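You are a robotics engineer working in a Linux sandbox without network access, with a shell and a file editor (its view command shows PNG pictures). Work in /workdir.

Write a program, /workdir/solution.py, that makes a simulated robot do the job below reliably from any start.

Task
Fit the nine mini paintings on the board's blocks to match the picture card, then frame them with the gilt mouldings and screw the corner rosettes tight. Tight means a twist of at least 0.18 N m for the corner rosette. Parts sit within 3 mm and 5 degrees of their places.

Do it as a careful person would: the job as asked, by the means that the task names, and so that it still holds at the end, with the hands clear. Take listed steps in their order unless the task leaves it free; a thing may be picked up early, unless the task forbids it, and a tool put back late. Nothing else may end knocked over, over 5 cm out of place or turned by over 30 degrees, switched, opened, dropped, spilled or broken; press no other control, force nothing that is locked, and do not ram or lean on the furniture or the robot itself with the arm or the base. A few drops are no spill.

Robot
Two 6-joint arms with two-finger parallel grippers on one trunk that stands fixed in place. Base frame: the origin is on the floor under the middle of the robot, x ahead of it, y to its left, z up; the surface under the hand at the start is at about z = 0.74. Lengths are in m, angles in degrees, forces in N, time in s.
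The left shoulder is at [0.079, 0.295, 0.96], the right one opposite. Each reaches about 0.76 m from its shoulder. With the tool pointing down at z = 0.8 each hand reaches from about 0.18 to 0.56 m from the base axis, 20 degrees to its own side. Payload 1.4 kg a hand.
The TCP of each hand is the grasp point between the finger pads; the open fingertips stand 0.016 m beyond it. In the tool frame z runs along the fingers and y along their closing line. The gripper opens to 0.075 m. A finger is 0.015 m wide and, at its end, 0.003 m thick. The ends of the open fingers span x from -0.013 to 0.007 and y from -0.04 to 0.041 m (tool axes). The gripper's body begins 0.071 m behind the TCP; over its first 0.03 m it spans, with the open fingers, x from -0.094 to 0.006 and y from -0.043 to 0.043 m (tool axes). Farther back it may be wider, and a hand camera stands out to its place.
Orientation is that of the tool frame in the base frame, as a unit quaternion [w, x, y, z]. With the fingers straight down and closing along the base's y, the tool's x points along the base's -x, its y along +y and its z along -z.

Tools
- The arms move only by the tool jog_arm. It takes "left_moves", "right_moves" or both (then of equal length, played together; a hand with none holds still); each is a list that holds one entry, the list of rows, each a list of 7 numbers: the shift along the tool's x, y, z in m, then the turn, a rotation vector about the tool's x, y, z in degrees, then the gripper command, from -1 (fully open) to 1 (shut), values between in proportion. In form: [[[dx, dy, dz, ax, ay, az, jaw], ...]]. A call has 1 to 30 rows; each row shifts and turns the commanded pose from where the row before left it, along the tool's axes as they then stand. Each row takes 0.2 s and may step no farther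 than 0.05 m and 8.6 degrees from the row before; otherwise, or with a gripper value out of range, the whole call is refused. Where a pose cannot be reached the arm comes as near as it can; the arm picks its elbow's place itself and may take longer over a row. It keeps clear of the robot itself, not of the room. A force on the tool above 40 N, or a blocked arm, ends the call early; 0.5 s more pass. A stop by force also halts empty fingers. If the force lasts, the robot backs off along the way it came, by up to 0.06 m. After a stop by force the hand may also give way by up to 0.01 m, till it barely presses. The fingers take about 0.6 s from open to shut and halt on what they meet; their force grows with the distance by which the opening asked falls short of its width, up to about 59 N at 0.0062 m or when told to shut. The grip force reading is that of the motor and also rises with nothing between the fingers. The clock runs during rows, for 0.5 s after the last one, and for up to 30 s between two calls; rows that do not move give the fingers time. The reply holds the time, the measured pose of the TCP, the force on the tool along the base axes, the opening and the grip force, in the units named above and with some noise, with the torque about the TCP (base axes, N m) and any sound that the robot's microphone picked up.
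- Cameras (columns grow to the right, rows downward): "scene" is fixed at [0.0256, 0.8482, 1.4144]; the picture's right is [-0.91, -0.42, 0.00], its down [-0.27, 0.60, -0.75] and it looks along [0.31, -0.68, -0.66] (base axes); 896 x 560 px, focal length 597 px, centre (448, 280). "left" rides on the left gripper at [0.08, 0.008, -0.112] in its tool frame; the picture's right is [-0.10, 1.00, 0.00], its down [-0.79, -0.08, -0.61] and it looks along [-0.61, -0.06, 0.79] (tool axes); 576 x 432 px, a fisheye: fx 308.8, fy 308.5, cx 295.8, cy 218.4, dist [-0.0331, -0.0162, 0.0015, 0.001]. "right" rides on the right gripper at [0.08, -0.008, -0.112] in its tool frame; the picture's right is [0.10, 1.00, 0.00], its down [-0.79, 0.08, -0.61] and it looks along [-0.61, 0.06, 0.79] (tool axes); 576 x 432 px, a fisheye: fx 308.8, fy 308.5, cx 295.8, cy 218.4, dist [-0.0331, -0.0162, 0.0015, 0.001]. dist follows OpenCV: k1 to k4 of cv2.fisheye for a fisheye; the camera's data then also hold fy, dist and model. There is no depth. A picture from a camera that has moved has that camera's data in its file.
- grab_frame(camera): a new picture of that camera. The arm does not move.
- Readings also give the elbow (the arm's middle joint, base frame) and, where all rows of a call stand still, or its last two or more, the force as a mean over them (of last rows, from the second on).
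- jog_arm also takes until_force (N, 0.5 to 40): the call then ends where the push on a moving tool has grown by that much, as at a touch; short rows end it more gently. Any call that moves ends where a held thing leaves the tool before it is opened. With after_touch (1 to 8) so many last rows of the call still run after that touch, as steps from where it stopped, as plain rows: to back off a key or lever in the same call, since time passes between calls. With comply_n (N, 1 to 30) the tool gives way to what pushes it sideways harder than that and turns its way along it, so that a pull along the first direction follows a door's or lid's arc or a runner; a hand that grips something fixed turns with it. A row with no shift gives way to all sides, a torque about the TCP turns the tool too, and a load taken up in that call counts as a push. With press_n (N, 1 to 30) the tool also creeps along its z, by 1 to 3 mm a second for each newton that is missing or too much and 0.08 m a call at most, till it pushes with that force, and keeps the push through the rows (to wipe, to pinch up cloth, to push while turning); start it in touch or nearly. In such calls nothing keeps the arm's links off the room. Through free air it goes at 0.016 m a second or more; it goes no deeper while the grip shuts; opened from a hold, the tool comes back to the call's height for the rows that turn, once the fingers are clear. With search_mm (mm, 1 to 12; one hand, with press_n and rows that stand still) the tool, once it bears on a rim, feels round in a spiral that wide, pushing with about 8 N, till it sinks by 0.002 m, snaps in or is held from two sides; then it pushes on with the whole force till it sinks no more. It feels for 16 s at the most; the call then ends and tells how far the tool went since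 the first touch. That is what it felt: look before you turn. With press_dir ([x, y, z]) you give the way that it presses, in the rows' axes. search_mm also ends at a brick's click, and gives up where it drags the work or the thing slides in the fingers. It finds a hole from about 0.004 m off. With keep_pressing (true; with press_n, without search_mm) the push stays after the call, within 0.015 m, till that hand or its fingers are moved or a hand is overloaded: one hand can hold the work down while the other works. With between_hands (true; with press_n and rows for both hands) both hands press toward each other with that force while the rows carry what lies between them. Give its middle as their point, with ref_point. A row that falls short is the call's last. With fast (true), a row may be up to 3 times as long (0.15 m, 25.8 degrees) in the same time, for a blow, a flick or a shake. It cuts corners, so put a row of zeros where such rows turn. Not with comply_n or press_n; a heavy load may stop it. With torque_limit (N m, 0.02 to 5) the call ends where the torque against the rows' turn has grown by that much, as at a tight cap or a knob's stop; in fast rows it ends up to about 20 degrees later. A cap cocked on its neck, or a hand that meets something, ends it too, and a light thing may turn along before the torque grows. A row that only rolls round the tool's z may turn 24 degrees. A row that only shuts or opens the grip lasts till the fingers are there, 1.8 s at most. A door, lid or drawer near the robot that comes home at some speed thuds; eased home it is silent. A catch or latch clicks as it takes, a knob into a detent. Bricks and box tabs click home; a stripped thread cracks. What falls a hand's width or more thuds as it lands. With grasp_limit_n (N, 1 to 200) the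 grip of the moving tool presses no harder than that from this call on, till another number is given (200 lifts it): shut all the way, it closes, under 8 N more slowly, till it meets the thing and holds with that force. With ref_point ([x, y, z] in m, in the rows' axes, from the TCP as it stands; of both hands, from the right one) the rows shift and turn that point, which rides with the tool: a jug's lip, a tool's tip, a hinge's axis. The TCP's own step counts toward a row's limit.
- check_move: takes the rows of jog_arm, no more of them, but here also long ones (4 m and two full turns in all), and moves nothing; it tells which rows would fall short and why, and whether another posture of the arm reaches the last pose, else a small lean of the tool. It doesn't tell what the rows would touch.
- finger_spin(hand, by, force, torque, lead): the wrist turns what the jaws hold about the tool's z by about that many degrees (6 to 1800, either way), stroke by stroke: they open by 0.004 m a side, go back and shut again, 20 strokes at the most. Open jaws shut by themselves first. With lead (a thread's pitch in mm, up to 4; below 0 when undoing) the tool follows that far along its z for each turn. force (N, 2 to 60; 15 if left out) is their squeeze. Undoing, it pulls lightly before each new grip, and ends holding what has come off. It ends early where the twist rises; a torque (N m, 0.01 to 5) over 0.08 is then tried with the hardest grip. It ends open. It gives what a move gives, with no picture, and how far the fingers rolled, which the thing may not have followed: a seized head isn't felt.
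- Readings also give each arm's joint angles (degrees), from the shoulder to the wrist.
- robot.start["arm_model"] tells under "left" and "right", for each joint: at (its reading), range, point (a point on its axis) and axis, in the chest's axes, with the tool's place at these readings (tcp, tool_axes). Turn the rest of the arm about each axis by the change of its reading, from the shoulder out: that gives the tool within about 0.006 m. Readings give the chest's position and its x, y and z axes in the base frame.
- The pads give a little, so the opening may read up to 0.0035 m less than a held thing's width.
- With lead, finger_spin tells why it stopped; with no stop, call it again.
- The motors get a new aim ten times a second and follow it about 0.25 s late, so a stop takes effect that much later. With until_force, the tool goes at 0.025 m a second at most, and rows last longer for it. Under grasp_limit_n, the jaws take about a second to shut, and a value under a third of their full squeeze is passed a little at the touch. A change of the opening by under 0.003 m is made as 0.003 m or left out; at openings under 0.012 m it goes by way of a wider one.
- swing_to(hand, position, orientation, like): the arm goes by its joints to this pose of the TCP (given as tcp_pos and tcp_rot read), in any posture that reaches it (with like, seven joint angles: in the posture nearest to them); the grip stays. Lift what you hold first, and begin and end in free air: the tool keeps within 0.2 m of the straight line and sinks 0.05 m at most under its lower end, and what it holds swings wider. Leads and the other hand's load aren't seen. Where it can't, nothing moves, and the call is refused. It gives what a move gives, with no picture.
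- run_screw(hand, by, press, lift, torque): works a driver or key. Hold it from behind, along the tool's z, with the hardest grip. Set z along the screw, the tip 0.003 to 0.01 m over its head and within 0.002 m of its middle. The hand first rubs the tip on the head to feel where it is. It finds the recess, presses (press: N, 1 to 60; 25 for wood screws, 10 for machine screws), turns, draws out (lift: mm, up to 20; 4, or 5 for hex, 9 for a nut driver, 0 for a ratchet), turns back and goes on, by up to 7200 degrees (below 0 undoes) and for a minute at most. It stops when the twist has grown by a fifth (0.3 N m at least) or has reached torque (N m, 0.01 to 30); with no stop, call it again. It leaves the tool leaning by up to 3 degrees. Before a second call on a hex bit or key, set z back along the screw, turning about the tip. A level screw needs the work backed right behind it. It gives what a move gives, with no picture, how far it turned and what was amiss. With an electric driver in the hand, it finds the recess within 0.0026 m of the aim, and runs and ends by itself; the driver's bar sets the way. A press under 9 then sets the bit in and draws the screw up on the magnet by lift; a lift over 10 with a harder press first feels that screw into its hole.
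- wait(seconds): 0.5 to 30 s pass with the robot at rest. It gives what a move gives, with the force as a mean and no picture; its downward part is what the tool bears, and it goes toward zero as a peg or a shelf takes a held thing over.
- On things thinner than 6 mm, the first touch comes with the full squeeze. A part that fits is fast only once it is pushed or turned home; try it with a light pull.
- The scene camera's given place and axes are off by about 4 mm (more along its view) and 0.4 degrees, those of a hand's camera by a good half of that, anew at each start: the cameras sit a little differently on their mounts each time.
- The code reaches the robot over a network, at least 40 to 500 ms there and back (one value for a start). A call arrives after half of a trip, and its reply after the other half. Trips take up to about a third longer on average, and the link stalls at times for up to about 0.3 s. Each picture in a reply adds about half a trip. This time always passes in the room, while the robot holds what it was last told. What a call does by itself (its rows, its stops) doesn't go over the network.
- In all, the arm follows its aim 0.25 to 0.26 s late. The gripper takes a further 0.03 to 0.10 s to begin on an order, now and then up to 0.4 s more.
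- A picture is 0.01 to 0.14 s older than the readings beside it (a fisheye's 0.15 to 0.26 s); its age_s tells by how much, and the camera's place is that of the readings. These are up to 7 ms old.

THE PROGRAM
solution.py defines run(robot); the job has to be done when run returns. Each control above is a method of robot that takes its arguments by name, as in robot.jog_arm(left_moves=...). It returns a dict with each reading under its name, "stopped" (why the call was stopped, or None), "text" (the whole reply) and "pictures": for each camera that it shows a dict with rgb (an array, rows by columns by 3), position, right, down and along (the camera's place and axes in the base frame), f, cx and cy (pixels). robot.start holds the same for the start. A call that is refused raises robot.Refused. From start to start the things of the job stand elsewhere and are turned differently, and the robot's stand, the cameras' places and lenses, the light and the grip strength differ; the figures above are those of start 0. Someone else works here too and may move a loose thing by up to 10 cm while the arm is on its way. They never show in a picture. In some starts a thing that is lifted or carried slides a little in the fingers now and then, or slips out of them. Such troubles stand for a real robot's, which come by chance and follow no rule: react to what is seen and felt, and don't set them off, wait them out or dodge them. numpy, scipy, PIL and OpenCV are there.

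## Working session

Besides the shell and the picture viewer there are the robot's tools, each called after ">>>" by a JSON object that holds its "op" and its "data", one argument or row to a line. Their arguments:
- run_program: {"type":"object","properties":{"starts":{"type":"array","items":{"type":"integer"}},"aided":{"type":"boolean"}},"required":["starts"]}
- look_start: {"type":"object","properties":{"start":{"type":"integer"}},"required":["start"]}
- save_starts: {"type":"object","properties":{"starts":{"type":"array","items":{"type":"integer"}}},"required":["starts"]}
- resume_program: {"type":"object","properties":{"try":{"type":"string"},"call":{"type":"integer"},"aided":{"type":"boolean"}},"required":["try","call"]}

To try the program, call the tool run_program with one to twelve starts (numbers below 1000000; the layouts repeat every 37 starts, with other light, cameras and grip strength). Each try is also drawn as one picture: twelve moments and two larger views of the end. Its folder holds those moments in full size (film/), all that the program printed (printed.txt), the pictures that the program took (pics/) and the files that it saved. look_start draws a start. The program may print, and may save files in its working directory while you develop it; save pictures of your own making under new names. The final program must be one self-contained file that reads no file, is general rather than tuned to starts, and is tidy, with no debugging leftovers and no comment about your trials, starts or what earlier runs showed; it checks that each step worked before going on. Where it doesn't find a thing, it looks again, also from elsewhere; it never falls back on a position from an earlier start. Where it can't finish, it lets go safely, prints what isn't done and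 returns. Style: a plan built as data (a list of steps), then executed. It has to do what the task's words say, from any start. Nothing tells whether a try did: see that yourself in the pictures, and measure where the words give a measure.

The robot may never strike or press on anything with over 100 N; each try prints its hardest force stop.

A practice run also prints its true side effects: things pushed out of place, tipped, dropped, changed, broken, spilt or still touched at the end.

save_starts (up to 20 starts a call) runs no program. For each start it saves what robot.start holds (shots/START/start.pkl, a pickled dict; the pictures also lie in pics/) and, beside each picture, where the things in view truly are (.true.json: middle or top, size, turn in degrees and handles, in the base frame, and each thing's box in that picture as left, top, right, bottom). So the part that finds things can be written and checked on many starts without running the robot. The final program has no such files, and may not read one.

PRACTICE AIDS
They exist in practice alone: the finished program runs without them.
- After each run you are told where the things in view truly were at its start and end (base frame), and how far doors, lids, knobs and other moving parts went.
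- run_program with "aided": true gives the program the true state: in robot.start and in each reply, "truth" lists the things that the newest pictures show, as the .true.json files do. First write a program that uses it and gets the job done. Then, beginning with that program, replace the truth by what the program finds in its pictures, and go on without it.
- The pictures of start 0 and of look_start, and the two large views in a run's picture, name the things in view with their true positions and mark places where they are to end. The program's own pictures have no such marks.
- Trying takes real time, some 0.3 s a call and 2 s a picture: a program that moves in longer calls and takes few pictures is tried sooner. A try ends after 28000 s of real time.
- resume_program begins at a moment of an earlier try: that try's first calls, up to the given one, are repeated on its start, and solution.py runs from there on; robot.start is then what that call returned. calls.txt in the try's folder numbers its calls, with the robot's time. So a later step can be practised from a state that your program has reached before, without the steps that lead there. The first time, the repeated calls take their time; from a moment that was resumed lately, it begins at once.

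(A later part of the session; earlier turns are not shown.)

```bash
cd /workdir; sed -n 1,340p src/h_job.py
```

```text
# ------------------------------------------------------------------------------------------ job

# Hand poses of the left arm (x, y, z, heading, tilt); the right arm mirrors them.
SURVEY = [(0.42, 0.50, 0.98, 90, 0), (0.44, 0.32, 0.98, 90, 0), (0.42, 0.40, 0.98, 0, 25), (0.30, 0.40, 0.98, 0, 0),
          (0.44, 0.28, 0.98, -90, 0), (0.32, 0.12, 0.98, 0, 0), (0.40, 0.10, 0.98, 0, 20), (0.36, 0.10, 1.0, 0, 45),
          (0.48, 0.12, 0.98, 0, 45)]
PARKED = (0.2, 0.47, 0.98, 45, 0)
MOST_TOUCHES, MOST_STROKES = 18, 18
SEEN_OFF = shift(0.9 * MM)  # a held rosette looks this much farther from the camera than its hole is
GRIP_HEIGHT = 0.0315  # of the fingertips on a started rosette, in the board's frame: any lower, they sweep the mouldings out
LIGHT_PULL = 3  # N
PLAY = 2 * MM  # left between mouldings and studs at first: a rosette that snaps onto its stud jolts the board
TWIST_RISE, TIGHT = 0.15, 0.38  # N m; TIGHT leaves room for the error of the reading


def mirrored(arm, x, y, z, heading, tilt):
    return stance(x, y * arm.side, z, heading * arm.side, tilt)


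class Job:
    """The robot's skills for this job."""

    def __init__(self, robot):
        self.robot, self.scene = robot, Scene()
        self.arms = [Arm(robot, "left"), Arm(robot, "right")]
        self.first_views = [View(arm, robot.start["pictures"][arm.name]) for arm in self.arms]
        self.random, self.doubt = np.random.default_rng(0), 0.0

    def room(self, without=None):
        return Room(self.scene, self.arms, without)

    def choose(self, efforts, otherwise):
        """The index of the least effort; the more often a step has failed, the more chance has a say."""
        if not np.isfinite(efforts).any():
            raise Setback(otherwise)
        return np.unravel_index((efforts + self.doubt * self.random.random(np.shape(efforts))).argmin(), np.shape(efforts))

    # ---- moving and looking

    def park(self, arm):
        if norm(place_of(arm.hand) - place_of(mirrored(arm, *PARKED))) > 0.04:
            arm.follow(self.room().way(arm, mirrored(arm, *PARKED)))

    def travel(self, arm, goal):
        self.park(self.arms[arm is self.arms[0]])
        if abs(arm.sag).max() > 1 * DEG:
            arm.reset_aim()
        arm.follow(self.room().way(arm, goal), rest=2)

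    def look(self, arm):
        if arm.joints[2] < STEADY_ELBOW + 20 * DEG:
            arm.pause(1)
        picture = self.robot.grab_frame(camera=arm.name)["pictures"][arm.name]
        arm.read_camera(picture)
        return View(arm, picture)

    def look_from(self, arm, hand):
        self.travel(arm, hand)
        return self.look(arm)

    def look_at(self, part):
        """Looks at a fitted part from where it shows well, and measures the board."""
        room, choices, efforts = self.room(), [], []
        for view in self.first_views:
            hands = room.viewpoints(view.arm, part.pose)
            if len(hands):
                choices += [(view.arm, hand) for hand in hands]
                efforts += list(room.view_efforts(view, hands, part))
        arm, hand = choices[self.choose(efforts, "there is nowhere to look from")[0]]
        arm.opening = FULLY_OPEN
        view = self.look_from(arm, hand)
        self.see_board(view)
        return view

    def nearest_arm(self, pose):
        return self.arms[int(pose[1, 3] < 0)]

    def get_to_know(self, arm):
        """Looks over an arm's side of the table and calibrates the arm. Returns its views and the board's pose."""
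        arm.opening = FULLY_OPEN
        views = [self.look_from(arm, mirrored(arm, *pose)) for pose in SURVEY]
        arm.fingertips = find_fingertips(views)
        board, sightings = search_bare_board(views)
        board, _ = calibrate(arm, sightings, board)
        board_views = [self.look_from(arm, hand) for hand in self.room().outlooks(arm, board, 7)]
        for _ in range(2):
            board, agreeing = recalibrate(arm, views + board_views, board)
        if agreeing < 7:
            raise Setback(f"the views of the {arm.name} hand do not agree")
        return views, board

    def survey(self):
        """Calibrates the arms, reads the card and finds the parts."""
        scene = self.scene
        views, boards = zip(*(self.get_to_know(arm) for arm in self.arms))
        scene.board = boards[1]
        if miss(*boards)[0] < 0.018:
            scene.board = boards[0] @ motion(step_of(inv(boards[0]) @ boards[1]) / 2)
            for arm, board in zip(self.arms, boards):
                arm.frame = scene.board @ inv(board) @ arm.frame
        scene.board_home = scene.board
        self.read_card([view for some in views for view in some[-2:]][::-1])
        views = views[0] + views[1]
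        scene.set_table(views)
        scene.working_pose = self.room().working_pose()
        scene.parts = scene.paintings + [Part(kind, shape) for kind, shape in [(MOULDING, MOULDING_SHAPE), (ROSETTE, ROSETTE_SHAPE)] * 4]
        scene.search_parts(views, scene.parts)

    def read_card(self, views):
        card = next((card for card in (sight_card(view, search_card(view)) for view in views) if card is not None), None)
        if card is None:
            raise Setback("the card is not in sight")
        self.scene.set_card(card)
        arm = self.nearest_arm(card)
        for aside in (0, 0.07, -0.07):
            if len(read_artworks(views, card)) < len(CELLS):
                hand = stance(min(card[0, 3] - 0.2, 0.5), card[1, 3] + aside, 1.03, 0, 45)
                views.append(self.look_from(arm, shift(min(arm.solve(hand)[1] - 0.02, 0)) @ hand))
        arts = read_artworks(views, card)
        if len(arts) < len(CELLS):
            raise Setback("the card's picture is not seen whole")
        self.scene.paintings = [Part(PAINTING, painting_shape(art)) for art in arts]

    def find(self, part):
        """Looks for a part around where it was last, and then all over the table. If it stands on edge, it is tipped over."""
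        tour = [(arm, mirrored(arm, *pose)) for arm in self.arms[::1 if part.kind is PAINTING else -1] for pose in SURVEY]
        for near in (self.scene.board, part.last_known):
            if near is not None:
                arm = self.nearest_arm(near)
                tour = [(arm, hand) for hand in self.room().outlooks(arm, near, 3)] + tour
        views = []
        for arm, hand in tour:
            arm.opening = FULLY_OPEN
            views.append(self.look_from(arm, hand))
            self.scene.review(views[-1])
            if part.pose is not None:
                return
        for lost in self.scene.lost():
            lost.sought = True
        if (standing := self.scene.search_standing(views)) is not None:
            part.last_known = standing
            self.tip_over(standing @ HEADINGS[::len(HEADINGS) // 2])
        if part.pose is None:
            raise Setback(f"a {part.kind.name} is not to be found")

    def see_board(self, view, within=np.inf):
        """Measures the board in a view; it has to lie within some distance of where it was."""
        before = self.scene.board
        if not (self.scene.sight_board(view) or self.scene.search_board(view)):
            raise Setback("the board is not where it was")
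        if miss(self.scene.board, before)[0] > within:
            raise Setback("the board has been moved")

    # ---- carrying

    def lower(self, arm, hand, within):
        """Lowers the hand gently to a pose. Returns whether it came near enough in height."""
        for extra in (0, 3 * MM):
            arm.go(shift(z=-extra) @ hand, stride=5 * MM, rest=2, free=False)
            if miss(arm.hand, hand)[1] < within:
                return True
        return False

    def descend(self, arm, hand, locate):
        """Goes down to a hand pose; on the way, locate(view) tells that pose anew."""
        hand = locate(self.look_from(arm, shift(z=HOVER) @ hand))
        arm.go(shift(z=0.02) @ hand, stride=0.015)
        arm.settle(shift(z=0.02) @ hand, 1.5 * MM)
        hand = locate(self.look(arm))
        arm.settle(shift(z=0.02) @ hand, 1.5 * MM)
        if not self.lower(arm, hand, (4 + 2 * min(self.doubt, 1)) * MM):
            raise Setback("the fingers met something")
        arm.settle(hand, 1.2 * MM)

    def grasp(self, arm, hand, width, locate):
        arm.opening = width + 0.014
        self.descend(arm, hand, locate)
        arm.grip(0)
        if abs(arm.gap - width + 1 * MM) > 2.5 * MM:
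            raise Setback("the fingers did not close on the part")

    def see_part(self, view, part):
        """Measures a loose part anew, and searches the view for it if it has been moved."""
        guess = part.pose
        flat = guess[2, 3] < TABLE + 6 * MM and lean_of(guess) < 3 * DEG
        found = self.scene.sight(view, part, levelled(guess) if flat else guess, 7 * MM, 3 * MM, (1 if flat else 3) * DEG)
        if found:
            part.pose = levelled(found.pose) if flat else found.pose
        else:
            part.lose()
            self.scene.review(view)
        if part.pose is not None and part.kind is ROSETTE:
            part.pose = part.pose @ turn(Z, yaw_of(guess) - yaw_of(part.pose))
        if part.pose is None or miss(part.pose, guess)[0] > 0.02 or miss(part.pose, guess)[2] > 12 * DEG:
            raise Setback(f"the {part.kind.name} is not where it was")

    def take(self, hop):
        """Grasps a part and lifts it. A rosette that lies face down is pinched high, so that it can pivot."""
        arm, part, width = hop.arm, hop.part, hop.part.kind.width
        grasp = shift(z=5 * MM * (part.face_down and part.kind is ROSETTE)) @ hop.grasp

        def locate(view):
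            self.see_part(view, part)
            hand, room = part.pose @ grasp, self.room(part)
            if not arm.reaches(hand, -3 * MM):
                raise Setback(f"the {part.kind.name} lies out of this grasp's reach")
            arm.opening = width + next((play for play in (0.014, 0.009)
                                        if not room.meets(apply(hand, hand_cloud(width + play + 2 * MM)), 0)), 0.006)
            return hand

        part.pose = part.pose @ turn(Z, yaw_of(hop.source) - yaw_of(part.pose))
        self.grasp(arm, hop.source @ grasp, width, locate)
        arm.held, arm.load = part, inv(arm.hand) @ part.pose
        part.lose()
        arm.go(shift(z=HOVER) @ arm.hand, stride=0.015, rest=2)
        self.see_load(self.look(arm))

    def see_load(self, view):
        """Measures how the part sits in the hand. Returns whether the picture shows that."""
        arm, part = view.arm, view.arm.held
        if arm.gap < part.kind.width - 5 * MM:
            raise Setback(f"the {part.kind.name} has slipped from the fingers")
        if part.kind is ROSETTE and self.scene.over_board(view.hand):
            found = fit_held(view, GEM, arm.load, 1.5 * MM, 1e-5, 1e-4)
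        else:
            found = track_held(view, part.kind, part.shape, arm.load)
        seen = found.support > (0.8 if part.kind is MOULDING else 0.65)
        if seen:
            arm.load = inv(view.hand) @ found.pose
        return seen

    def let_go(self, arm, aside=np.eye(4)):
        """Opens the fingers a little and lifts the hand off the part, with some shift aside."""
        part = arm.held
        part.pose, arm.held = arm.hand @ arm.load, None
        arm.go(arm.hand, free=False)
        arm.grip(part.kind.width + 7 * MM)
        arm.go(aside @ shift(z=0.015) @ arm.hand, stride=5 * MM, rest=0, free=False)
        arm.go(shift(z=HOVER - 0.01) @ arm.hand, stride=0.015, rest=2)

    def lay_down(self, arm, spot):
        self.see_load(self.look_from(arm, shift(z=HOVER) @ spot @ inv(arm.load)))
        hand = spot @ inv(arm.load)
        arm.go(shift(z=0.015) @ hand, stride=0.015)
        if not self.lower(arm, shift(z=-2 * MM) @ hand, 7 * MM):
            raise Setback("the spot on the table is not free")
        self.let_go(arm)

    def set_down(self, arm):
        """Lowers the held part straight down till it rests on something, and lets go."""
        part, lowest = arm.held, apply(arm.hand @ arm.load, arm.held.shape[0].hull)[:, Z].min()
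        with suppress(Setback):
            arm.go(shift(z=TABLE - lowest) @ arm.hand, stride=5 * MM, rest=2, free=False)
        self.let_go(arm)
        part.lose()

    def push(self, part, contact, length):
        """Pushes a part along the table with the shut fingers, from a contact on its rim."""
        before, run = part.pose, shift(np.array([-RUN_UP, length]))
        index, grasp = self.choose(self.room(part).efforts(FINGER, contact @ run).sum(0), f"the {part.kind.name} lies out of reach")
        arm, grasp, contact = self.arms[index], FINGER.grasps[grasp], inv(levelled(before)) @ contact

        def locate(view):
            self.see_part(view, part)
            return shift(z=0.015) @ levelled(part.pose) @ contact @ run[0] @ grasp

        arm.opening = 0
        self.descend(arm, shift(z=0.015) @ levelled(before) @ contact @ run[0] @ grasp, locate)
        start, end = levelled(part.pose) @ contact @ run @ grasp
        part.lose(end)
        arm.go(start, end, stride=5 * MM, rest=2, free=False)
        self.look_around(arm)

    def look_around(self, arm):
        """Lifts the empty hand and looks where things have got to."""
        arm.go(shift(z=0.03) @ arm.hand, stride=0.01, free=False)
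        arm.opening, hands = FULLY_OPEN, self.room().viewpoints(arm, arm.hand)
        efforts = norm(arm.solve(hands)[0] - arm.joints, axis=1) + 3 * lean_of(hands)
        self.scene.review(self.look_from(arm, hands[self.choose(efforts, "there is nowhere to look from")]))

    def tip_over(self, spots):
        """Sweeps the shut fingers through one of these poses, along its x, above what lies flat."""
        runs = spots[:, None] @ shift(np.array([-0.035, 0.035]), 0, 0.019)
        way, index, grasp = self.choose([self.room().efforts(FINGER, run).sum(0) for run in runs], "a part stands out of reach")
        arm, (start, end) = self.arms[index], runs[way] @ FINGER.grasps[grasp]
        arm.opening = 0
        self.travel(arm, shift(z=HOVER) @ start)
        arm.go(start, end, stride=8 * MM, free=False)
        self.look_around(arm)

    def turn_over(self, part):
        """Stands a part on its edge and draws it on over that edge, while it pivots in a light grip."""
        def spots_in(room):
            spots, efforts = room.spots(part, near, self.random, widened(room.charts[0], 0.03))
            efforts = efforts.reshape(*efforts.shape[:2], -1, len(TILTS))
            efforts = efforts + efforts[..., -1:] + np.where(np.equal(TILTS, TILTS[0]), 0, np.inf)
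            return spots, efforts.reshape(*efforts.shape[:2], -1)

        near, width = part.pose, part.kind.width
        hop = self.fetch([part], spots_in)
        arm, spot = hop.arm, levelled(hop.target @ hop.grasp)
        x, z = np.array([(0.6, 0.6, -0.2), (0.5, 0.5, 0.35)]) * width + np.array([(20, 0, -10), (10, -10, -8)]) * MM
        start, *path = spot @ stance(x, 0, z, 0, TILTS[-1])
        self.travel(arm, shift(z=0.02) @ start)
        try:
            arm.grip(0, grasp_limit_n=5)
            arm.go(start, *path, stride=3 * MM, rest=2, free=False)
            arm.go(arm.hand, free=False)
        finally:
            arm.held = None
            part.lose(spot)
            arm.grip(FULLY_OPEN, grasp_limit_n=200)
        self.look_around(arm)
        if part.pose is None:
            self.tip_over(spot[None] @ shift(0.3 * width) @ turn(Z, np.pi))

    def fetch(self, parts, goals_in):
        """Takes the part that is easiest to bring to a goal. If need be, it pushes the part into the clear first,
        or changes grasp or hand on the table. Returns the last hop, with the part in hand."""
        for count in range(7):
            if all(part.pose is None for part in parts):
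                self.find(parts[0])
            hops = []
            for part in (part for part in parts if part.pose is not None):
                room = self.room(part)
                hops.append(room.next_hop(part, goals_in(room), room.spots(part, part.pose, self.random),
                                          lambda shape: self.doubt * self.random.random(shape)))
            hop = min(hops, key=lambda hop: hop.effort)
            part, room = hop.part, self.room(hop.part)
            taking = room.efforts(part.kind, turns_of(part.kind, levelled(part.pose))).min() + self.doubt * (count == 0)
            if taking > 3 and not self.scene.over_board(part.pose):
                contacts, efforts = room.pushes(part)
                if efforts.min() + 1.5 < taking:
                    length, contact = self.choose(efforts, "")
                    self.push(part, contacts[contact], PUSHES[length])
                    continue
            if np.isinf(hop.effort):
                raise Setback(f"no grasp leads the {part.kind.name} to its place")
            self.take(hop)
            if hop.final:
```

```bash
cd /workdir; sed -n 340,661p src/h_job.py
```

```text
            if hop.final:
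                return hop
            self.lay_down(hop.arm, hop.target)
        raise Setback("the part does not get nearer to its place")

    def withdraw(self, arm):
        """Lifts a hand into free air, or, where the robot's body is in the way, up and away from that."""
        try:
            arm.go(raised(arm.hand, TABLE + 0.07), stride=0.015, free=False)
        except Setback:
            arm.go(shift(0.05, 0, 0.04) @ arm.hand, stride=0.1, free=False)
        arm.reset_aim()

    def recover(self, anywhere):
        """Brings the hands into free air and empties them: onto a free spot, or onto whatever is below."""
        for arm in self.arms:
            arm.pause(0.5)
            if arm.held and arm.gap < arm.held.kind.width - 5 * MM:
                arm.held.lose(arm.hand @ arm.load)
                arm.held = None
            if arm.held and arm.held.kind is ROSETTE and self.scene.over_board(arm.hand) and self.is_fast(arm):
                self.let_go(arm)
            if not arm.held and arm.opening < arm.gap - 2 * MM:
                arm.grip(arm.gap + 6 * MM)
            self.withdraw(arm)
            if arm.held:
                self.see_load(self.look(arm))
                spots, _ = self.room().spots(arm.held, arm.hand, self.random)
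                hands = spots @ inv(arm.load)
                efforts = self.room().hand_efforts(arm, hands, hand_cloud(arm.gap + 6 * MM))
                efforts += norm(arm.solve(hands)[0] - arm.joints, axis=1) / 2
                if np.isfinite(efforts.min()) and not anywhere:
                    self.lay_down(arm, spots[efforts.argmin()])
                else:
                    self.set_down(arm)

    def put_aside(self, part, keep_clear=0):
        near = part.pose
        hop = self.fetch([part], lambda room: room.spots(part, near, self.random, keep_clear))
        self.lay_down(hop.arm, hop.target)

    def clear_away(self, part):
        """Takes a stray part off the board, unless it proves to sit in its place."""
        part.place = self.scene.place_near(part)
        if part.place is None or not self.is_home(part):
            part.place = None
            self.put_aside(part)

    # ---- the board

    def board_is_at(self, pose, within, within_angle):
        aside, _, angle = miss(self.scene.board, pose)
        return aside < within and angle < within_angle

    def board_suits(self):
        if self.scene.fitted():
            return np.isfinite(self.room().work_effort(self.scene.board, PLACES))
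        return self.board_is_at(self.scene.working_pose, 8 * MM, 3 * DEG)

    def board_is_back(self):
        return self.board_is_at(self.scene.board_home, 0.04, 24 * DEG)

    def return_board(self):
        """Slides the board back to near where it stood."""
        scene, off = self.scene, inv(self.scene.board_home) @ self.scene.board
        scene.part_at(PAINTING_PLACES[4]).checked = False
        self.slide_board(scene.board_home @ upright(*0.02 * unit(place_of(off)[:2]), 0, np.clip(yaw_of(off), -15 * DEG, 15 * DEG)), 0.01)

    def pull_board(self):
        """Slides the board within reach, after clearing its way."""
        scene = self.scene
        path = widened(paint(blank(), apply(np.array([scene.board, scene.working_pose]), BOARD[0].hull).reshape(-1, 3), 1), 8 * MM)
        for part in scene.loose():
            if part.pose is not None and at(path, part.hull).any():
                self.put_aside(part, widened(path, 0.015))
        self.slide_board(scene.working_pose, 4 * MM)

    def slide_board(self, goal, within):
        """Slides the board by its middle, with the fingers closing along the way if they can."""
        scene = self.scene
        handle = MIDDLE_PAINTING if scene.part_at(PAINTING_PLACES[4]) else MIDDLE_BLOCK
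        efforts = self.room().efforts(handle, scene.board[None], fingers=False)[0]
        efforts += abs((scene.board @ handle.grasps)[:, :3, X] @ unit(place_of(goal) - place_of(scene.board)))
        efforts += self.room().efforts(handle, goal[None], fingers=False)[0]
        index, grasp = self.choose(efforts, "the board is out of reach")
        arm, grasp = self.arms[index], handle.grasps[grasp]

        def locate(view):
            self.see_board(view, 0.02)
            return levelled(scene.board) @ grasp

        self.grasp(arm, scene.board @ grasp, handle.width, locate)
        grasp = inv(levelled(scene.board)) @ arm.hand
        slack = np.clip(yaw_of(inv(scene.board) @ goal), -2 * DEG, 2 * DEG) * (handle is MIDDLE_PAINTING)
        arm.haul(goal @ turn(Z, slack) @ grasp, within)
        scene.set_board(levelled(arm.hand @ inv(grasp)))
        arm.grip(handle.width + 8 * MM)
        arm.go(shift(z=HOVER + 0.02) @ arm.hand, stride=0.01, rest=2)
        self.see_board(self.look(arm))
        if miss(scene.board, goal)[0] > within + 8 * MM:
            raise Setback("the board did not come along")

    # ---- fitting

    def bring(self, parts, place):
        """Brings one of these parts over its place. Returns the arm and the place, turned as the part will be."""
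        hop = self.fetch(parts, lambda room: room.fitting(parts[0].kind, self.scene.board, place, FIRST_TURN))
        if hop.part.face_down:
            raise Setback(f"the {hop.part.kind.name} lies face down")
        place = place @ turn(Z, np.round(yaw_of(inv(self.scene.board @ place) @ hop.target) / (15 * DEG)) * 15 * DEG)
        self.travel(hop.arm, raised(self.scene.board @ place, TABLE + 0.055) @ inv(hop.arm.load))
        self.see_work(hop.arm)
        return hop.arm, place

    def see_work(self, arm):
        """Measures the held part and the board in one picture. Returns the part's pose in the board's frame."""
        view, load = self.look(arm), arm.load
        self.see_load(view)
        self.see_board(view, 0.03)
        if lean_of(inv(load) @ arm.load) > 10 * DEG:
            raise Setback(f"the {arm.held.kind.name} has swung in the fingers")
        return inv(self.scene.board) @ view.hand @ arm.load

    def hand_for(self, arm, pose):
        """The hand's pose that puts the held part at a pose in the board's frame."""
        return self.scene.board @ pose @ inv(arm.load)

    def align(self, arm, pose, within):
        """Holds the part at a pose over the board, going by sight."""
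        for _ in range(3):
            arm.go(self.hand_for(arm, pose), stride=0.01)
            arm.settle(self.hand_for(arm, pose), within)
            aside, above, angle = miss(self.see_work(arm), pose)
            if aside < 1.5 * within and abs(above) < 2.5 * MM and angle < 1.5 * DEG:
                return

    def steer(self, arm, pose, arrived, tries, firm=(1, 1, 0)):
        """Slides the held part toward a pose by sight. The aim leads it ever more against friction where it is
        firm (1), gives way where it is soft (-1), and hunts about if that does not do. Returns whether it has arrived."""
        lead, firm, seen = np.zeros(3), np.array(firm), inv(self.scene.board) @ arm.hand @ arm.load
        for count in range(tries):
            error = place_of(inv(pose) @ seen)
            lead = np.clip(np.where(firm < 0, error, lead - firm * error * (count > 0)), -7 * MM, 7 * MM)
            hunt = self.random.normal(0, 1.2 * MM, 3) * abs(firm) * (count > 2)
            arm.go(self.hand_for(arm, pose @ shift(*lead + hunt)), stride=4 * MM, rest=2, free=False)
            seen = self.see_work(arm)
            if arrived(seen):
                return True
        return False

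    def leave_fitted(self, arm, place, aside=np.eye(4)):
        """Lets go of a part and makes sure that it sits in its place."""
        part = arm.held
        self.let_go(arm, aside)
        part.place, part.pose = place, self.scene.board @ place
        view = self.look(arm)
        if not self.scene.sight_board(view) or part.kind is MOULDING or not self.scene.sits(view, part):
            self.check(part)

    def fit_painting(self, place):
        arm, _ = self.bring([part for part, its in zip(self.scene.paintings, PAINTING_PLACES) if its is place], place)
        for _ in range(3):
            self.align(arm, shift(z=0.012) @ place, 0.8 * MM)
            if self.steer(arm, place, lambda seen: miss(seen, place)[1] < 4 * MM, 6):
                return self.leave_fitted(arm, place)
        raise Setback("the painting does not go onto its block")

    def lay_moulding(self, place):
        """Lowers a moulding beside its studs, slides it in till its mitres centre it, and sets it down with some play."""
        def gap(seen):
            return (inv(place) @ seen)[1, 3]

        arm, _ = self.bring(self.scene.loose(MOULDING), place)
        beside = np.clip(arm.solve(self.hand_for(arm, place))[1] - 0.01, 8 * MM, 0.016)
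        outside = 0.03 if self.scene.rosettes_on(place) else beside
        self.align(arm, place @ shift(0, outside, 0.032), 1.5 * MM)
        for out in sorted({outside, beside}, reverse=True):
            self.align(arm, place @ shift(0, out, 4 * MM), 1 * MM)
        self.steer(arm, place @ shift(0, -1 * MM, 2 * MM), lambda seen: gap(seen) < 0.8 * MM, 5, (-1, 1, 0.5))
        self.steer(arm, place @ shift(0, PLAY, -3 * MM), lambda seen: abs(gap(seen) - PLAY) < 0.9 * MM, 5, (-1, 1, 0))
        if np.greater(miss(inv(self.scene.board) @ arm.hand @ arm.load, place)[:2], (0.012, 5 * MM)).any():
            raise Setback("the moulding does not go between its studs")
        self.leave_fitted(arm, place, shift(*(self.scene.board @ place)[:3, Y] * -1.5 * MM))

    def touch(self, arm, pose):
        """Sets the held rosette down lightly at a pose over the board. Returns the height at which it stops."""
        hover = shift(z=5.5 * MM) @ pose
        arm.go(shift(z=5 * MM) @ arm.hand, self.hand_for(arm, hover), stride=4 * MM)
        self.see_work(arm)
        arm.settle(self.hand_for(arm, hover), (1.2 * MM, 1.2 * MM, 3 * MM), 2)
        arm.go(self.hand_for(arm, shift(z=-4.5 * MM) @ pose), stride=3 * MM, rest=2, free=False)
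        return (arm.hand @ arm.load)[2, 3] + FLEX * arm.force[Z]

    def is_fast(self, arm):
        """Pulls lightly at the held rosette. Returns whether its thread holds it."""
        start = arm.hand
        for rise in np.arange(2, 11, 2) * MM:
            arm.go(shift(z=rise) @ start, rest=2, free=False)
            if arm.force[Z] < -LIGHT_PULL or miss(arm.hand, start)[1] > 3 * MM:
                break
        return arm.force[Z] < -LIGHT_PULL

    def start_rosette(self, place):
        """Feels for the top of a stud, tries the rosette on it until it sinks lower than that, and turns it onto the thread."""
        self.scene.doubt_all()
        arm, top = self.bring(self.scene.loose(ROSETTE), place)
        felt = np.mean([self.touch(arm, top @ shift(0, aside)) for aside in (-5 * MM, 5 * MM)])
        level, sight = (self.scene.board @ top)[2, 3], place_of(inv(arm.load) @ arm.mount())
        arm.load = arm.load @ shift(*(level - felt) * sight / sight[Z])
        for count in range(MOST_TOUCHES):
            aside = self.random.normal(0, min(count / 4, 1) * MM, 2)
            if self.touch(arm, top @ SEEN_OFF @ shift(*aside)) < level + 0.45 * SUNK:
                turned = top @ turn(Z, np.linspace(0, -FIRST_TURN, 13)) @ SEEN_OFF
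                arm.go(*self.hand_for(arm, shift(z=-4.5 * MM) @ turned), rest=2, free=False)
                if self.is_fast(arm):
                    return self.leave_fitted(arm, place)
        raise Setback("the rosette does not go onto its stud")

    def resists(self, arm):
        """Turns the gripped rosette on in small steps, far enough for the fingers to settle between its lobes.
        Returns whether the twist shows it to be tight."""
        centre, twists = shift(*place_of(arm.hand)), []
        for hand in centre @ turn(Z, np.arange(-2, -41, -2) * DEG) @ inv(centre) @ arm.hand:
            arm.go(hand, rest=3, free=False)
            twists.append(arm.torque[Z])
            if max(twists) > TIGHT or len(twists) > 4 and max(twists) < TWIST_RISE:
                break
        return max(twists) > TIGHT

    def stroke(self, arm, hands, gently):
        """Grips a started rosette and turns it along these hand poses. Returns whether it resists."""
        arm.settle(shift(z=0.012) @ hands[0], 4 * MM)
        if not self.lower(arm, hands[0], 6 * MM):
            raise Setback("the fingers met something")
        arm.settle(hands[0], (3 * MM, 3 * MM, 1.2 * MM), 6)
        arm.grip(0)
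        if abs(arm.gap - ROSETTE.width + 1.5 * MM) > 2.5 * MM:
            raise Setback("the fingers did not close on the rosette")
        if miss(arm.hand, hands[0])[1] < -2 * MM:
            return False
        if not gently:
            with suppress(Setback):
                arm.go(*hands[1:], free=False, torque_limit=TWIST_RISE)
                return False
        return self.resists(arm)

    def tighten(self, place):
        """Screws a started rosette down, stroke by stroke, until it has resisted in two grips running."""
        scene, part = self.scene, self.scene.part_at(place)
        scene.doubt_all()
        heading, index, grasp = self.choose(self.room(part).fitting(ROSETTE, scene.board, place)[1], "the rosette is out of reach")
        arm, over, resisted = self.arms[index], shift(z=0.012), False
        grasps = HEADINGS[heading] @ turn(Z, np.linspace(0, -STROKE, 25)) @ ROSETTE.grasps[grasp]
        arm.opening = ROSETTE.width + 0.02
        self.travel(arm, over @ scene.board @ place @ shift(z=0.01) @ grasps[0])
        for _ in range(MOST_STROKES):
            view = self.look(arm)
            self.see_board(view, 0.02)
            if not scene.sits(view, part):
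                self.check(part)
                raise Setback("the rosette is not where the hand expects it")
            hands = levelled(scene.board @ shift(*place_of(inv(scene.board) @ part.pose)[:2], GRIP_HEIGHT - ROSETTE.depth)) @ grasps
            resists = self.stroke(arm, hands, gently=resisted)
            arm.go(arm.hand, free=False)
            arm.grip(ROSETTE.width + 0.02)
            if resists and resisted:
                part.tight = True
                return arm.go(shift(z=HOVER) @ arm.hand, stride=0.01, free=False)
            arm.go(over @ arm.hand, over @ hands[0], rest=2)
            resisted = resists
        raise Setback("the rosette does not get tight")

    # ---- checking

    def nudge(self, part, along, play, run_up=0.03):
        """Pushes a moulding in from outside with the shut fingers, so far from its middle, and leaves it some play."""
        scene, outside, inside = self.scene, part.place @ shift(along, run_up), part.place @ shift(along, 0.012 + 2 * play)
        index, grasp = self.choose(self.room().efforts(NUDGE, (scene.board @ outside)[None])[0], "the moulding is out of reach")
        arm, grasp = self.arms[index], NUDGE.grasps[grasp]
        arm.opening = 0
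        self.see_board(self.look_from(arm, shift(z=HOVER) @ scene.board @ outside @ grasp), 0.02)
        start = scene.board @ outside @ grasp
        if self.lower(arm, start, 4 * MM):
            arm.go(scene.board @ inside @ grasp, stride=3 * MM, rest=2, free=False)
        arm.go(start, shift(z=HOVER) @ start, stride=0.01, free=False)

    def is_home(self, part):
        """Looks, if need be from several sides, whether a part sits in its place. Unless a rosette clamps it, a moulding
        that has crept out is nudged back, and from farther off if its edge is not to be seen near its place."""
        play, free = PLAY * bool(self.scene.loose(ROSETTE)), not self.scene.is_clamped(part)
        for count in range(7):
            view = self.look_at(part)
            if part.kind is not MOULDING:
                if self.scene.sits(view, part):
                    return True
            elif (gaps := self.scene.gaps(view, part)) is not None:
                out = gaps > (1 + 0.3 * count) * MM + 1.75 * play
                if free and out.any():
                    self.nudge(part, 0.6 * MOULDING_ENDS[out, X].mean(), play)
                    continue
                if np.hypot(gaps.mean(), free * np.ptp(gaps) / 2) < 2.7 * MM + 1.75 * play:
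                    return True
            elif free and count == 1:
                self.nudge(part, 0, play, 0.045)
            self.doubt += 1
        return False

    def check(self, part):
        """A part that does not sit in its place counts as loose again; a moulding under rosettes only if it has fallen off the board."""
        scene, place = self.scene, part.place
        part.checked = self.is_home(part)
        if part.checked:
            return
        if part.kind is not MOULDING or not scene.rosettes_on(place):
            part.lose()
        elif not scene.is_clamped(part) and scene.gaps(self.look_at(part), part) is None:
            part.lose()
            with suppress(Setback):
                self.find(part)
            if part.pose is None or scene.overlaps_board(part, part.pose):
                part.place, part.pose = place, scene.board @ place
        raise Setback(f"the {part.kind.name} does not sit in its place")
```

```bash
cd /workdir; cat src/i_plan.py src/c_shapes.py
```

```text
# ----------------------------------------------------------------------------------------- plan

MOST_FAILURES, MOST_ATTEMPTS = 8, 300


@dataclass(eq=False)
class Step:
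    """A step of the plan. Steps of one stage may be taken in any order; a step that comes undone is taken again.
    The job ends when a vital step has failed too often."""
    stage: int
    name: str
    action: object
    is_done: object
    vital: bool = True
    failures: int = 0


def make_plan(job):
    scene = job.scene

    def each(stage, name, places, action, is_done, vital=True):
        return [Step(stage, f"{name} {number}", partial(action, place), partial(is_done, place), vital)
                for number, place in enumerate(places, 1)]

    def every(stage, name, parts, action, vital=True):
        return Step(stage, name, lambda: action(parts()[0]), lambda: not parts(), vital)

    def check(place):
        job.check(scene.part_at(place))

    def has(quality):
        return lambda place: getattr(scene.part_at(place), quality, False)

    return [Step(0, "read the card and find the parts", job.survey, lambda: scene.parts),
            every(1, "look for lost parts", scene.unsought, job.find, vital=False),
            every(2, "clear the board", scene.strays, job.clear_away),
            every(3, "turn parts face up", scene.upturned, job.turn_over),
            Step(4, "bring the board within reach", job.pull_board, job.board_suits, vital=False),
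            *each(5, "fit painting", PAINTING_PLACES, job.fit_painting, scene.part_at),
            *each(6, "lay moulding", MOULDING_PLACES, job.lay_moulding, scene.part_at),
            *each(7, "check moulding", MOULDING_PLACES, check, has("checked"), vital=False),
            *each(8, "start rosette", ROSETTE_PLACES, job.start_rosette, scene.part_at),
            *each(9, "tighten rosette", ROSETTE_PLACES, job.tighten, has("tight")),
            *each(10, "check painting", PAINTING_PLACES, check, has("checked"), vital=False),
            Step(11, "slide the board back", job.return_board, job.board_is_back, vital=False)]


def next_step(plan):
    """Of the earliest stage's steps that are still to do, the one that has failed least; or None."""
    for _, steps in groupby(plan, key=lambda step: step.stage):
        waiting = [step for step in steps if (step.vital or step.failures < MOST_FAILURES / 2) and not step.is_done()]
        if waiting:
            return min(waiting, key=lambda step: step.failures)
    return None


def attempt(job, name, action):
    """Returns whether an action went through."""
    try:
        action()
        return True
    except (Setback, job.robot.Refused) as setback:
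        print(f"{name}: {setback}")
        return False


def execute(job, plan):
    for _ in range(MOST_ATTEMPTS):
        step = next_step(plan)
        if step is None or step.failures >= MOST_FAILURES:
            break
        job.doubt = 0.5 * step.failures
        recoveries = (attempt(job, "recover", partial(job.recover, anywhere=count > 2)) for count in range(6))
        if not (attempt(job, step.name, step.action) or any(recoveries)):
            break
        step.failures = 0 if step.is_done() else step.failures + 1


def run(robot):
    job = Job(robot)
    plan = make_plan(job)
    execute(job, plan)
    for arm in job.arms:
        attempt(job, "clear the hands", partial(job.park, arm))
    undone = [step.name for step in plan if not (job.scene.parts and step.is_done())]
    print("Not done: " + "; ".join(undone) if undone else "Done.")
# --------------------------------------------------------------------------------------- shapes
# Each thing's frame lies under its middle, with z up. A shape is a list of upright prisms.

BLUE, WOOD, DARK, BLOCK = (105, 135, 165), (175, 120, 70), (62, 52, 45), (225, 165, 100)
GOLD, RED, WHITE, PALE, GREY = (165, 120, 42), (150, 30, 35), (225, 215, 195), (170, 160, 140), (130, 135, 140)
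BOARD_HALF, BOARD_TOP, MAT_HALF, MAT_TOP = 0.127, 0.012, 0.1025, 0.0159
BLOCK_HALF, BLOCK_TOP, BLOCK_PITCH = 0.0144, 0.0228, 0.066
STUD_OUT, STUD_TOP = 0.1147, 0.0335
TILE_HALF, TILE_PITCH = 0.027, 0.071
CELLS = list(product((1, 0, -1), repeat=2))


@dataclass
class Prism:
    """An outline (counter-clockwise) between two heights, in a colour on a ground. Without a ground the
    colour is a picture, and the edges may show as any step of colour. A dark side shows its upper
    edge as well as its lower one. Heights, ground and darkness may be given side by side."""
    outline: np.ndarray
    bottom: object
    top: object
    colour: object
    ground: object
    spacing: float = 4 * MM
    dark_sides: object = False

    @cached_property
    def rim(self):
        """Points along the outline, the outward direction at each, and the number of its side."""
        points, outward, sides = [], [], []
        for side, (start, end) in enumerate(zip(self.outline, np.roll(self.outline, -1, 0))):
            count = max(1, round(norm(end - start) / self.spacing))
            inset = (count > 4) * np.linspace(0.3, -0.3, count)
            points.extend(start + (end - start) * ((np.arange(count) + 0.5 + inset) / count)[:, None])
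            outward.extend([unit(end - start) @ [[0, -1, 0], [1, 0, 0]]] * count)
            sides.extend([side] * count)
        return np.array(points), np.array(outward), np.array(sides)

    @cached_property
    def hull(self):
        points = np.vstack([self.outline, self.rim[0][::3]])
        return np.vstack([np.c_[points, np.full(len(points), z)] for z in (np.min(self.bottom), np.max(self.top))])

    def covers(self, points, margin=0.0):
        """Whether these points (x, y) lie within the outline, widened by a margin."""
        outward = unit(np.roll(self.outline, -1, 0) - self.outline) @ [[0, -1], [1, 0]]
        return (points @ outward.T < (self.outline * outward).sum(1) + margin).all(-1)

    def moved(self, pose):
        return replace(self, outline=self.outline @ pose[:2, :2].T + pose[:2, 3],
                       bottom=np.add(self.bottom, pose[2, 3]), top=np.add(self.top, pose[2, 3]))


def box(half_x, half_y=None, x=0.0, y=0.0):
    return np.array([(1, 1), (-1, 1), (-1, -1), (1, -1)]) * (half_x, half_y or half_x) + (x, y)


def disc(radius, sides):
    angles = np.arange(sides) * 2 * np.pi / sides
    return np.c_[np.cos(angles), np.sin(angles)] * radius


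def painting_shape(art):
    return [Prism(box(0.0251), 0, 0.012, art, None, 2 * MM, True)]


BOARD = [Prism(box(BOARD_HALF), 0.003, BOARD_TOP, WOOD, BLUE, 7 * MM),
         Prism(box(MAT_HALF), 0.0128, MAT_TOP, DARK, WOOD, 6 * MM),
         *(Prism(box(BLOCK_HALF, None, i * BLOCK_PITCH, j * BLOCK_PITCH), BLOCK_TOP, BLOCK_TOP, BLOCK, DARK)
           for i, j in CELLS)]
STUDS = [Prism(box(0.007, None, x, y), BOARD_TOP, STUD_TOP, GREY, WOOD) for x, y in box(STUD_OUT)]
MOULDING_SHAPE = [Prism(np.array([(126.5, 11.9), (-126.5, 11.9), (-102.7, -11.9), (102.7, -11.9)]) * MM,
                        0, (0.013, 0.0125, 0.012, 0.0125), GOLD, BLUE, 3 * MM, (False, True, False, True))]
MOULDING_ENDS = np.array([(-0.1, 0, 0), (0.1, 0, 0)])
MITRES = [replace(MOULDING_SHAPE[0], ground=(GOLD, BLUE, GOLD, BLUE), spacing=1.5 * MM, dark_sides=False)]
LAID_MOULDING = [replace(MOULDING_SHAPE[0], bottom=(-0.009, 0, MAT_TOP - BOARD_TOP, 0), ground=(BLUE, GOLD, DARK, GOLD))]
OUTER_EDGE, INNER_EDGE = ([replace(LAID_MOULDING[0], ground=ground)] for ground in ((BLUE, GOLD, GOLD, GOLD), (GOLD, GOLD, DARK, GOLD)))
ROSETTE_SHAPE = [Prism(disc(0.016, 48), 0, 0.0093, GOLD, BLUE), Prism(disc(0.0049, 16), 0.0122, 0.0126, RED, GOLD)]
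SET_ROSETTE = [replace(ROSETTE_SHAPE[0], ground=GOLD)]
GEM = [replace(ROSETTE_SHAPE[1], outline=disc(0.0049, 32))]
CARD = [Prism(box(0.1365), 0, 0, GOLD, WHITE, 10 * MM), Prism(box(0.1106), 0, 0, DARK, GOLD, 8 * MM),
        *(Prism(box(TILE_HALF, None, i * TILE_PITCH, j * TILE_PITCH), 0, 0, GREY, DARK, 8 * MM) for i, j in CELLS)]
CARD_SHEET = np.c_[box(0.215, 0.154, 0.06), np.zeros(4)]
CARD_STAND = turn(X, 60 * DEG) @ shift(0, 0.153)
FINGERTIP = np.array([(0, 38.0), (7, 35.7), (12, 42.7), (0, 40.5)]) * MM
FINGERTIPS = [Prism(outline, 0, 0, (45, 42, 40), GREY, 0.7 * MM) for outline in (FINGERTIP, FINGERTIP[::-1] * (1, -1))]
FINGERTIP_PLANE = shift(-0.0035) @ turn(Y, -QUARTER)


@dataclass(eq=False)
class Kind:
    """A kind of part: its width between the fingers, how far above its foot the fingertips hold it,
    the hand's greatest tilt when fitting it, how the hand may stand to it (degrees) and where along it,
    how the hand may roll about the fingers, and the part's turns that look different."""
    name: str
    width: float
    depth: float
    most_tilt: float
    headings: tuple
    offsets: tuple = (0,)
    rolls: tuple = (0,)
    yaws: tuple = (0,)

    @cached_property
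    def grips(self):
        """The heading, offset, roll and tilt of each grasp."""
        return np.array(list(product(self.headings, self.offsets, self.rolls, TILTS))).T

    @cached_property
    def grasps(self):
        """The hand's pose on the part in each grasp."""
        heading, offset, roll, tilt = self.grips
        return turn(Z, heading * DEG) @ stance(offset, 0, self.depth + PINCH, 0, tilt) @ upright(0, 0, -PINCH, roll * DEG)


TILTS = (-25, -15, 0, 10, 20, 30, 40, 47)
PINCH = 3 * MM
PAINTING = Kind("painting", 0.05, 3 * MM, 20, (0, 90, 180, 270), yaws=tuple(range(0, 360, 15)))
MOULDING = Kind("moulding", 0.024, 7 * MM, 30, (0, 180), (-0.08, -0.055, 0, 0.055), yaws=tuple(range(0, 180, 4)))
ROSETTE = Kind("rosette", 0.032, 2.5 * MM, 10, (0,))
NUDGE = replace(MOULDING, width=0, depth=3 * MM, offsets=(0,))
FINGER = Kind("finger", 0, 1 * MM, 47, tuple(range(0, 360, 15)), rolls=(-90, 0, 90))
MIDDLE_BLOCK = replace(PAINTING, name="board", width=2 * BLOCK_HALF, depth=MAT_TOP + 2 * MM)
MIDDLE_PAINTING = replace(PAINTING, name="board", depth=MAT_TOP + 4 * MM)

BACKS = {PAINTING: [*painting_shape(np.full((9, 9, 3), WHITE, np.float32)), Prism(box(0.015), 0.012, 0.012, np.full((9, 9, 3), PALE, np.float32), None)],
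         ROSETTE: [Prism(disc(0.016, 48), 0.0033, 0.0126, GOLD, BLUE), Prism(disc(0.0028, 12), 0.0126, 0.0126, DARK, GOLD)]}

# Where the parts belong, in the board's frame; the top of the card's picture points away from the robot.
PAINTING_PLACES = [upright(row * BLOCK_PITCH, column * BLOCK_PITCH, MAT_TOP, -QUARTER) for row, column in CELLS]
MOULDING_PLACES = [turn(Z, quarters * QUARTER) @ shift(0, STUD_OUT, BOARD_TOP) for quarters in (3, 0, 2, 1)]
# Clockwise: a rosette that is being tightened drags out the moulding on its other side, which the one before then holds.
ROSETTE_PLACES = [shift(x, y, STUD_TOP) for y, x in box(STUD_OUT)]
PLACES = {PAINTING: PAINTING_PLACES, MOULDING: MOULDING_PLACES, ROSETTE: ROSETTE_PLACES}
SUNK = -2 * MM  # a rosette's height over its place once it has slipped onto its stud


def finger_points(gap, side):
    """Points whose hull hides as much of a hand camera's picture as one finger does."""
    return np.array([(-0.0035, 0, 0), (0.0035, 0, 0), (-0.0035, 0.003, 0), (0.0035, 0.003, 0), (-0.003, 0.02, 0.055),
                     (0.004, 0, 0.072), (0.004, 0.033, 0.071), (0.06, 0, 0.072), (0.06, 0.025, 0.072)]
                    ) * (1, side, 1) + (0, side * gap / 2, 0)


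def palm_points(gap):
    half = max(0.045, gap / 2 + 0.022)
    return np.array(list(product((0.004, 0.096), (-half, half), (0.072, 0.125))))


def hand_cloud(gap):
    """Points all over the fingers, the gripper's body and the camera, in the hand's frame."""
    tip = np.array([(-3.5, 0, 0), (3.5, 0, 0), (-3.5, 3, 0), (3.5, 3, 0)]) * MM
    root = np.array([(4, 0, 72), (60, 0, 72), (-3, 28, 72), (75, 25, 72)]) * MM
    finger = np.vstack([tip + (root - tip) * share for share in (0, 0.07, 0.15, 0.25, 0.4, 0.6, 0.8, 1)]) + (0, gap / 2, 0)
    body = list(product((0.004, 0.05, 0.096), (-0.06, 0, 0.06), (0.072, 0.1, 0.125)))
    camera = np.vstack([np.eye(3), -np.eye(3)]) * 0.016 + (-0.0775, 0, 0.128)
    return np.vstack([finger, finger * (1, -1, 1), body, camera, [(-0.03, 0, 0.125), (0.13, 0, 0.2)]])
```

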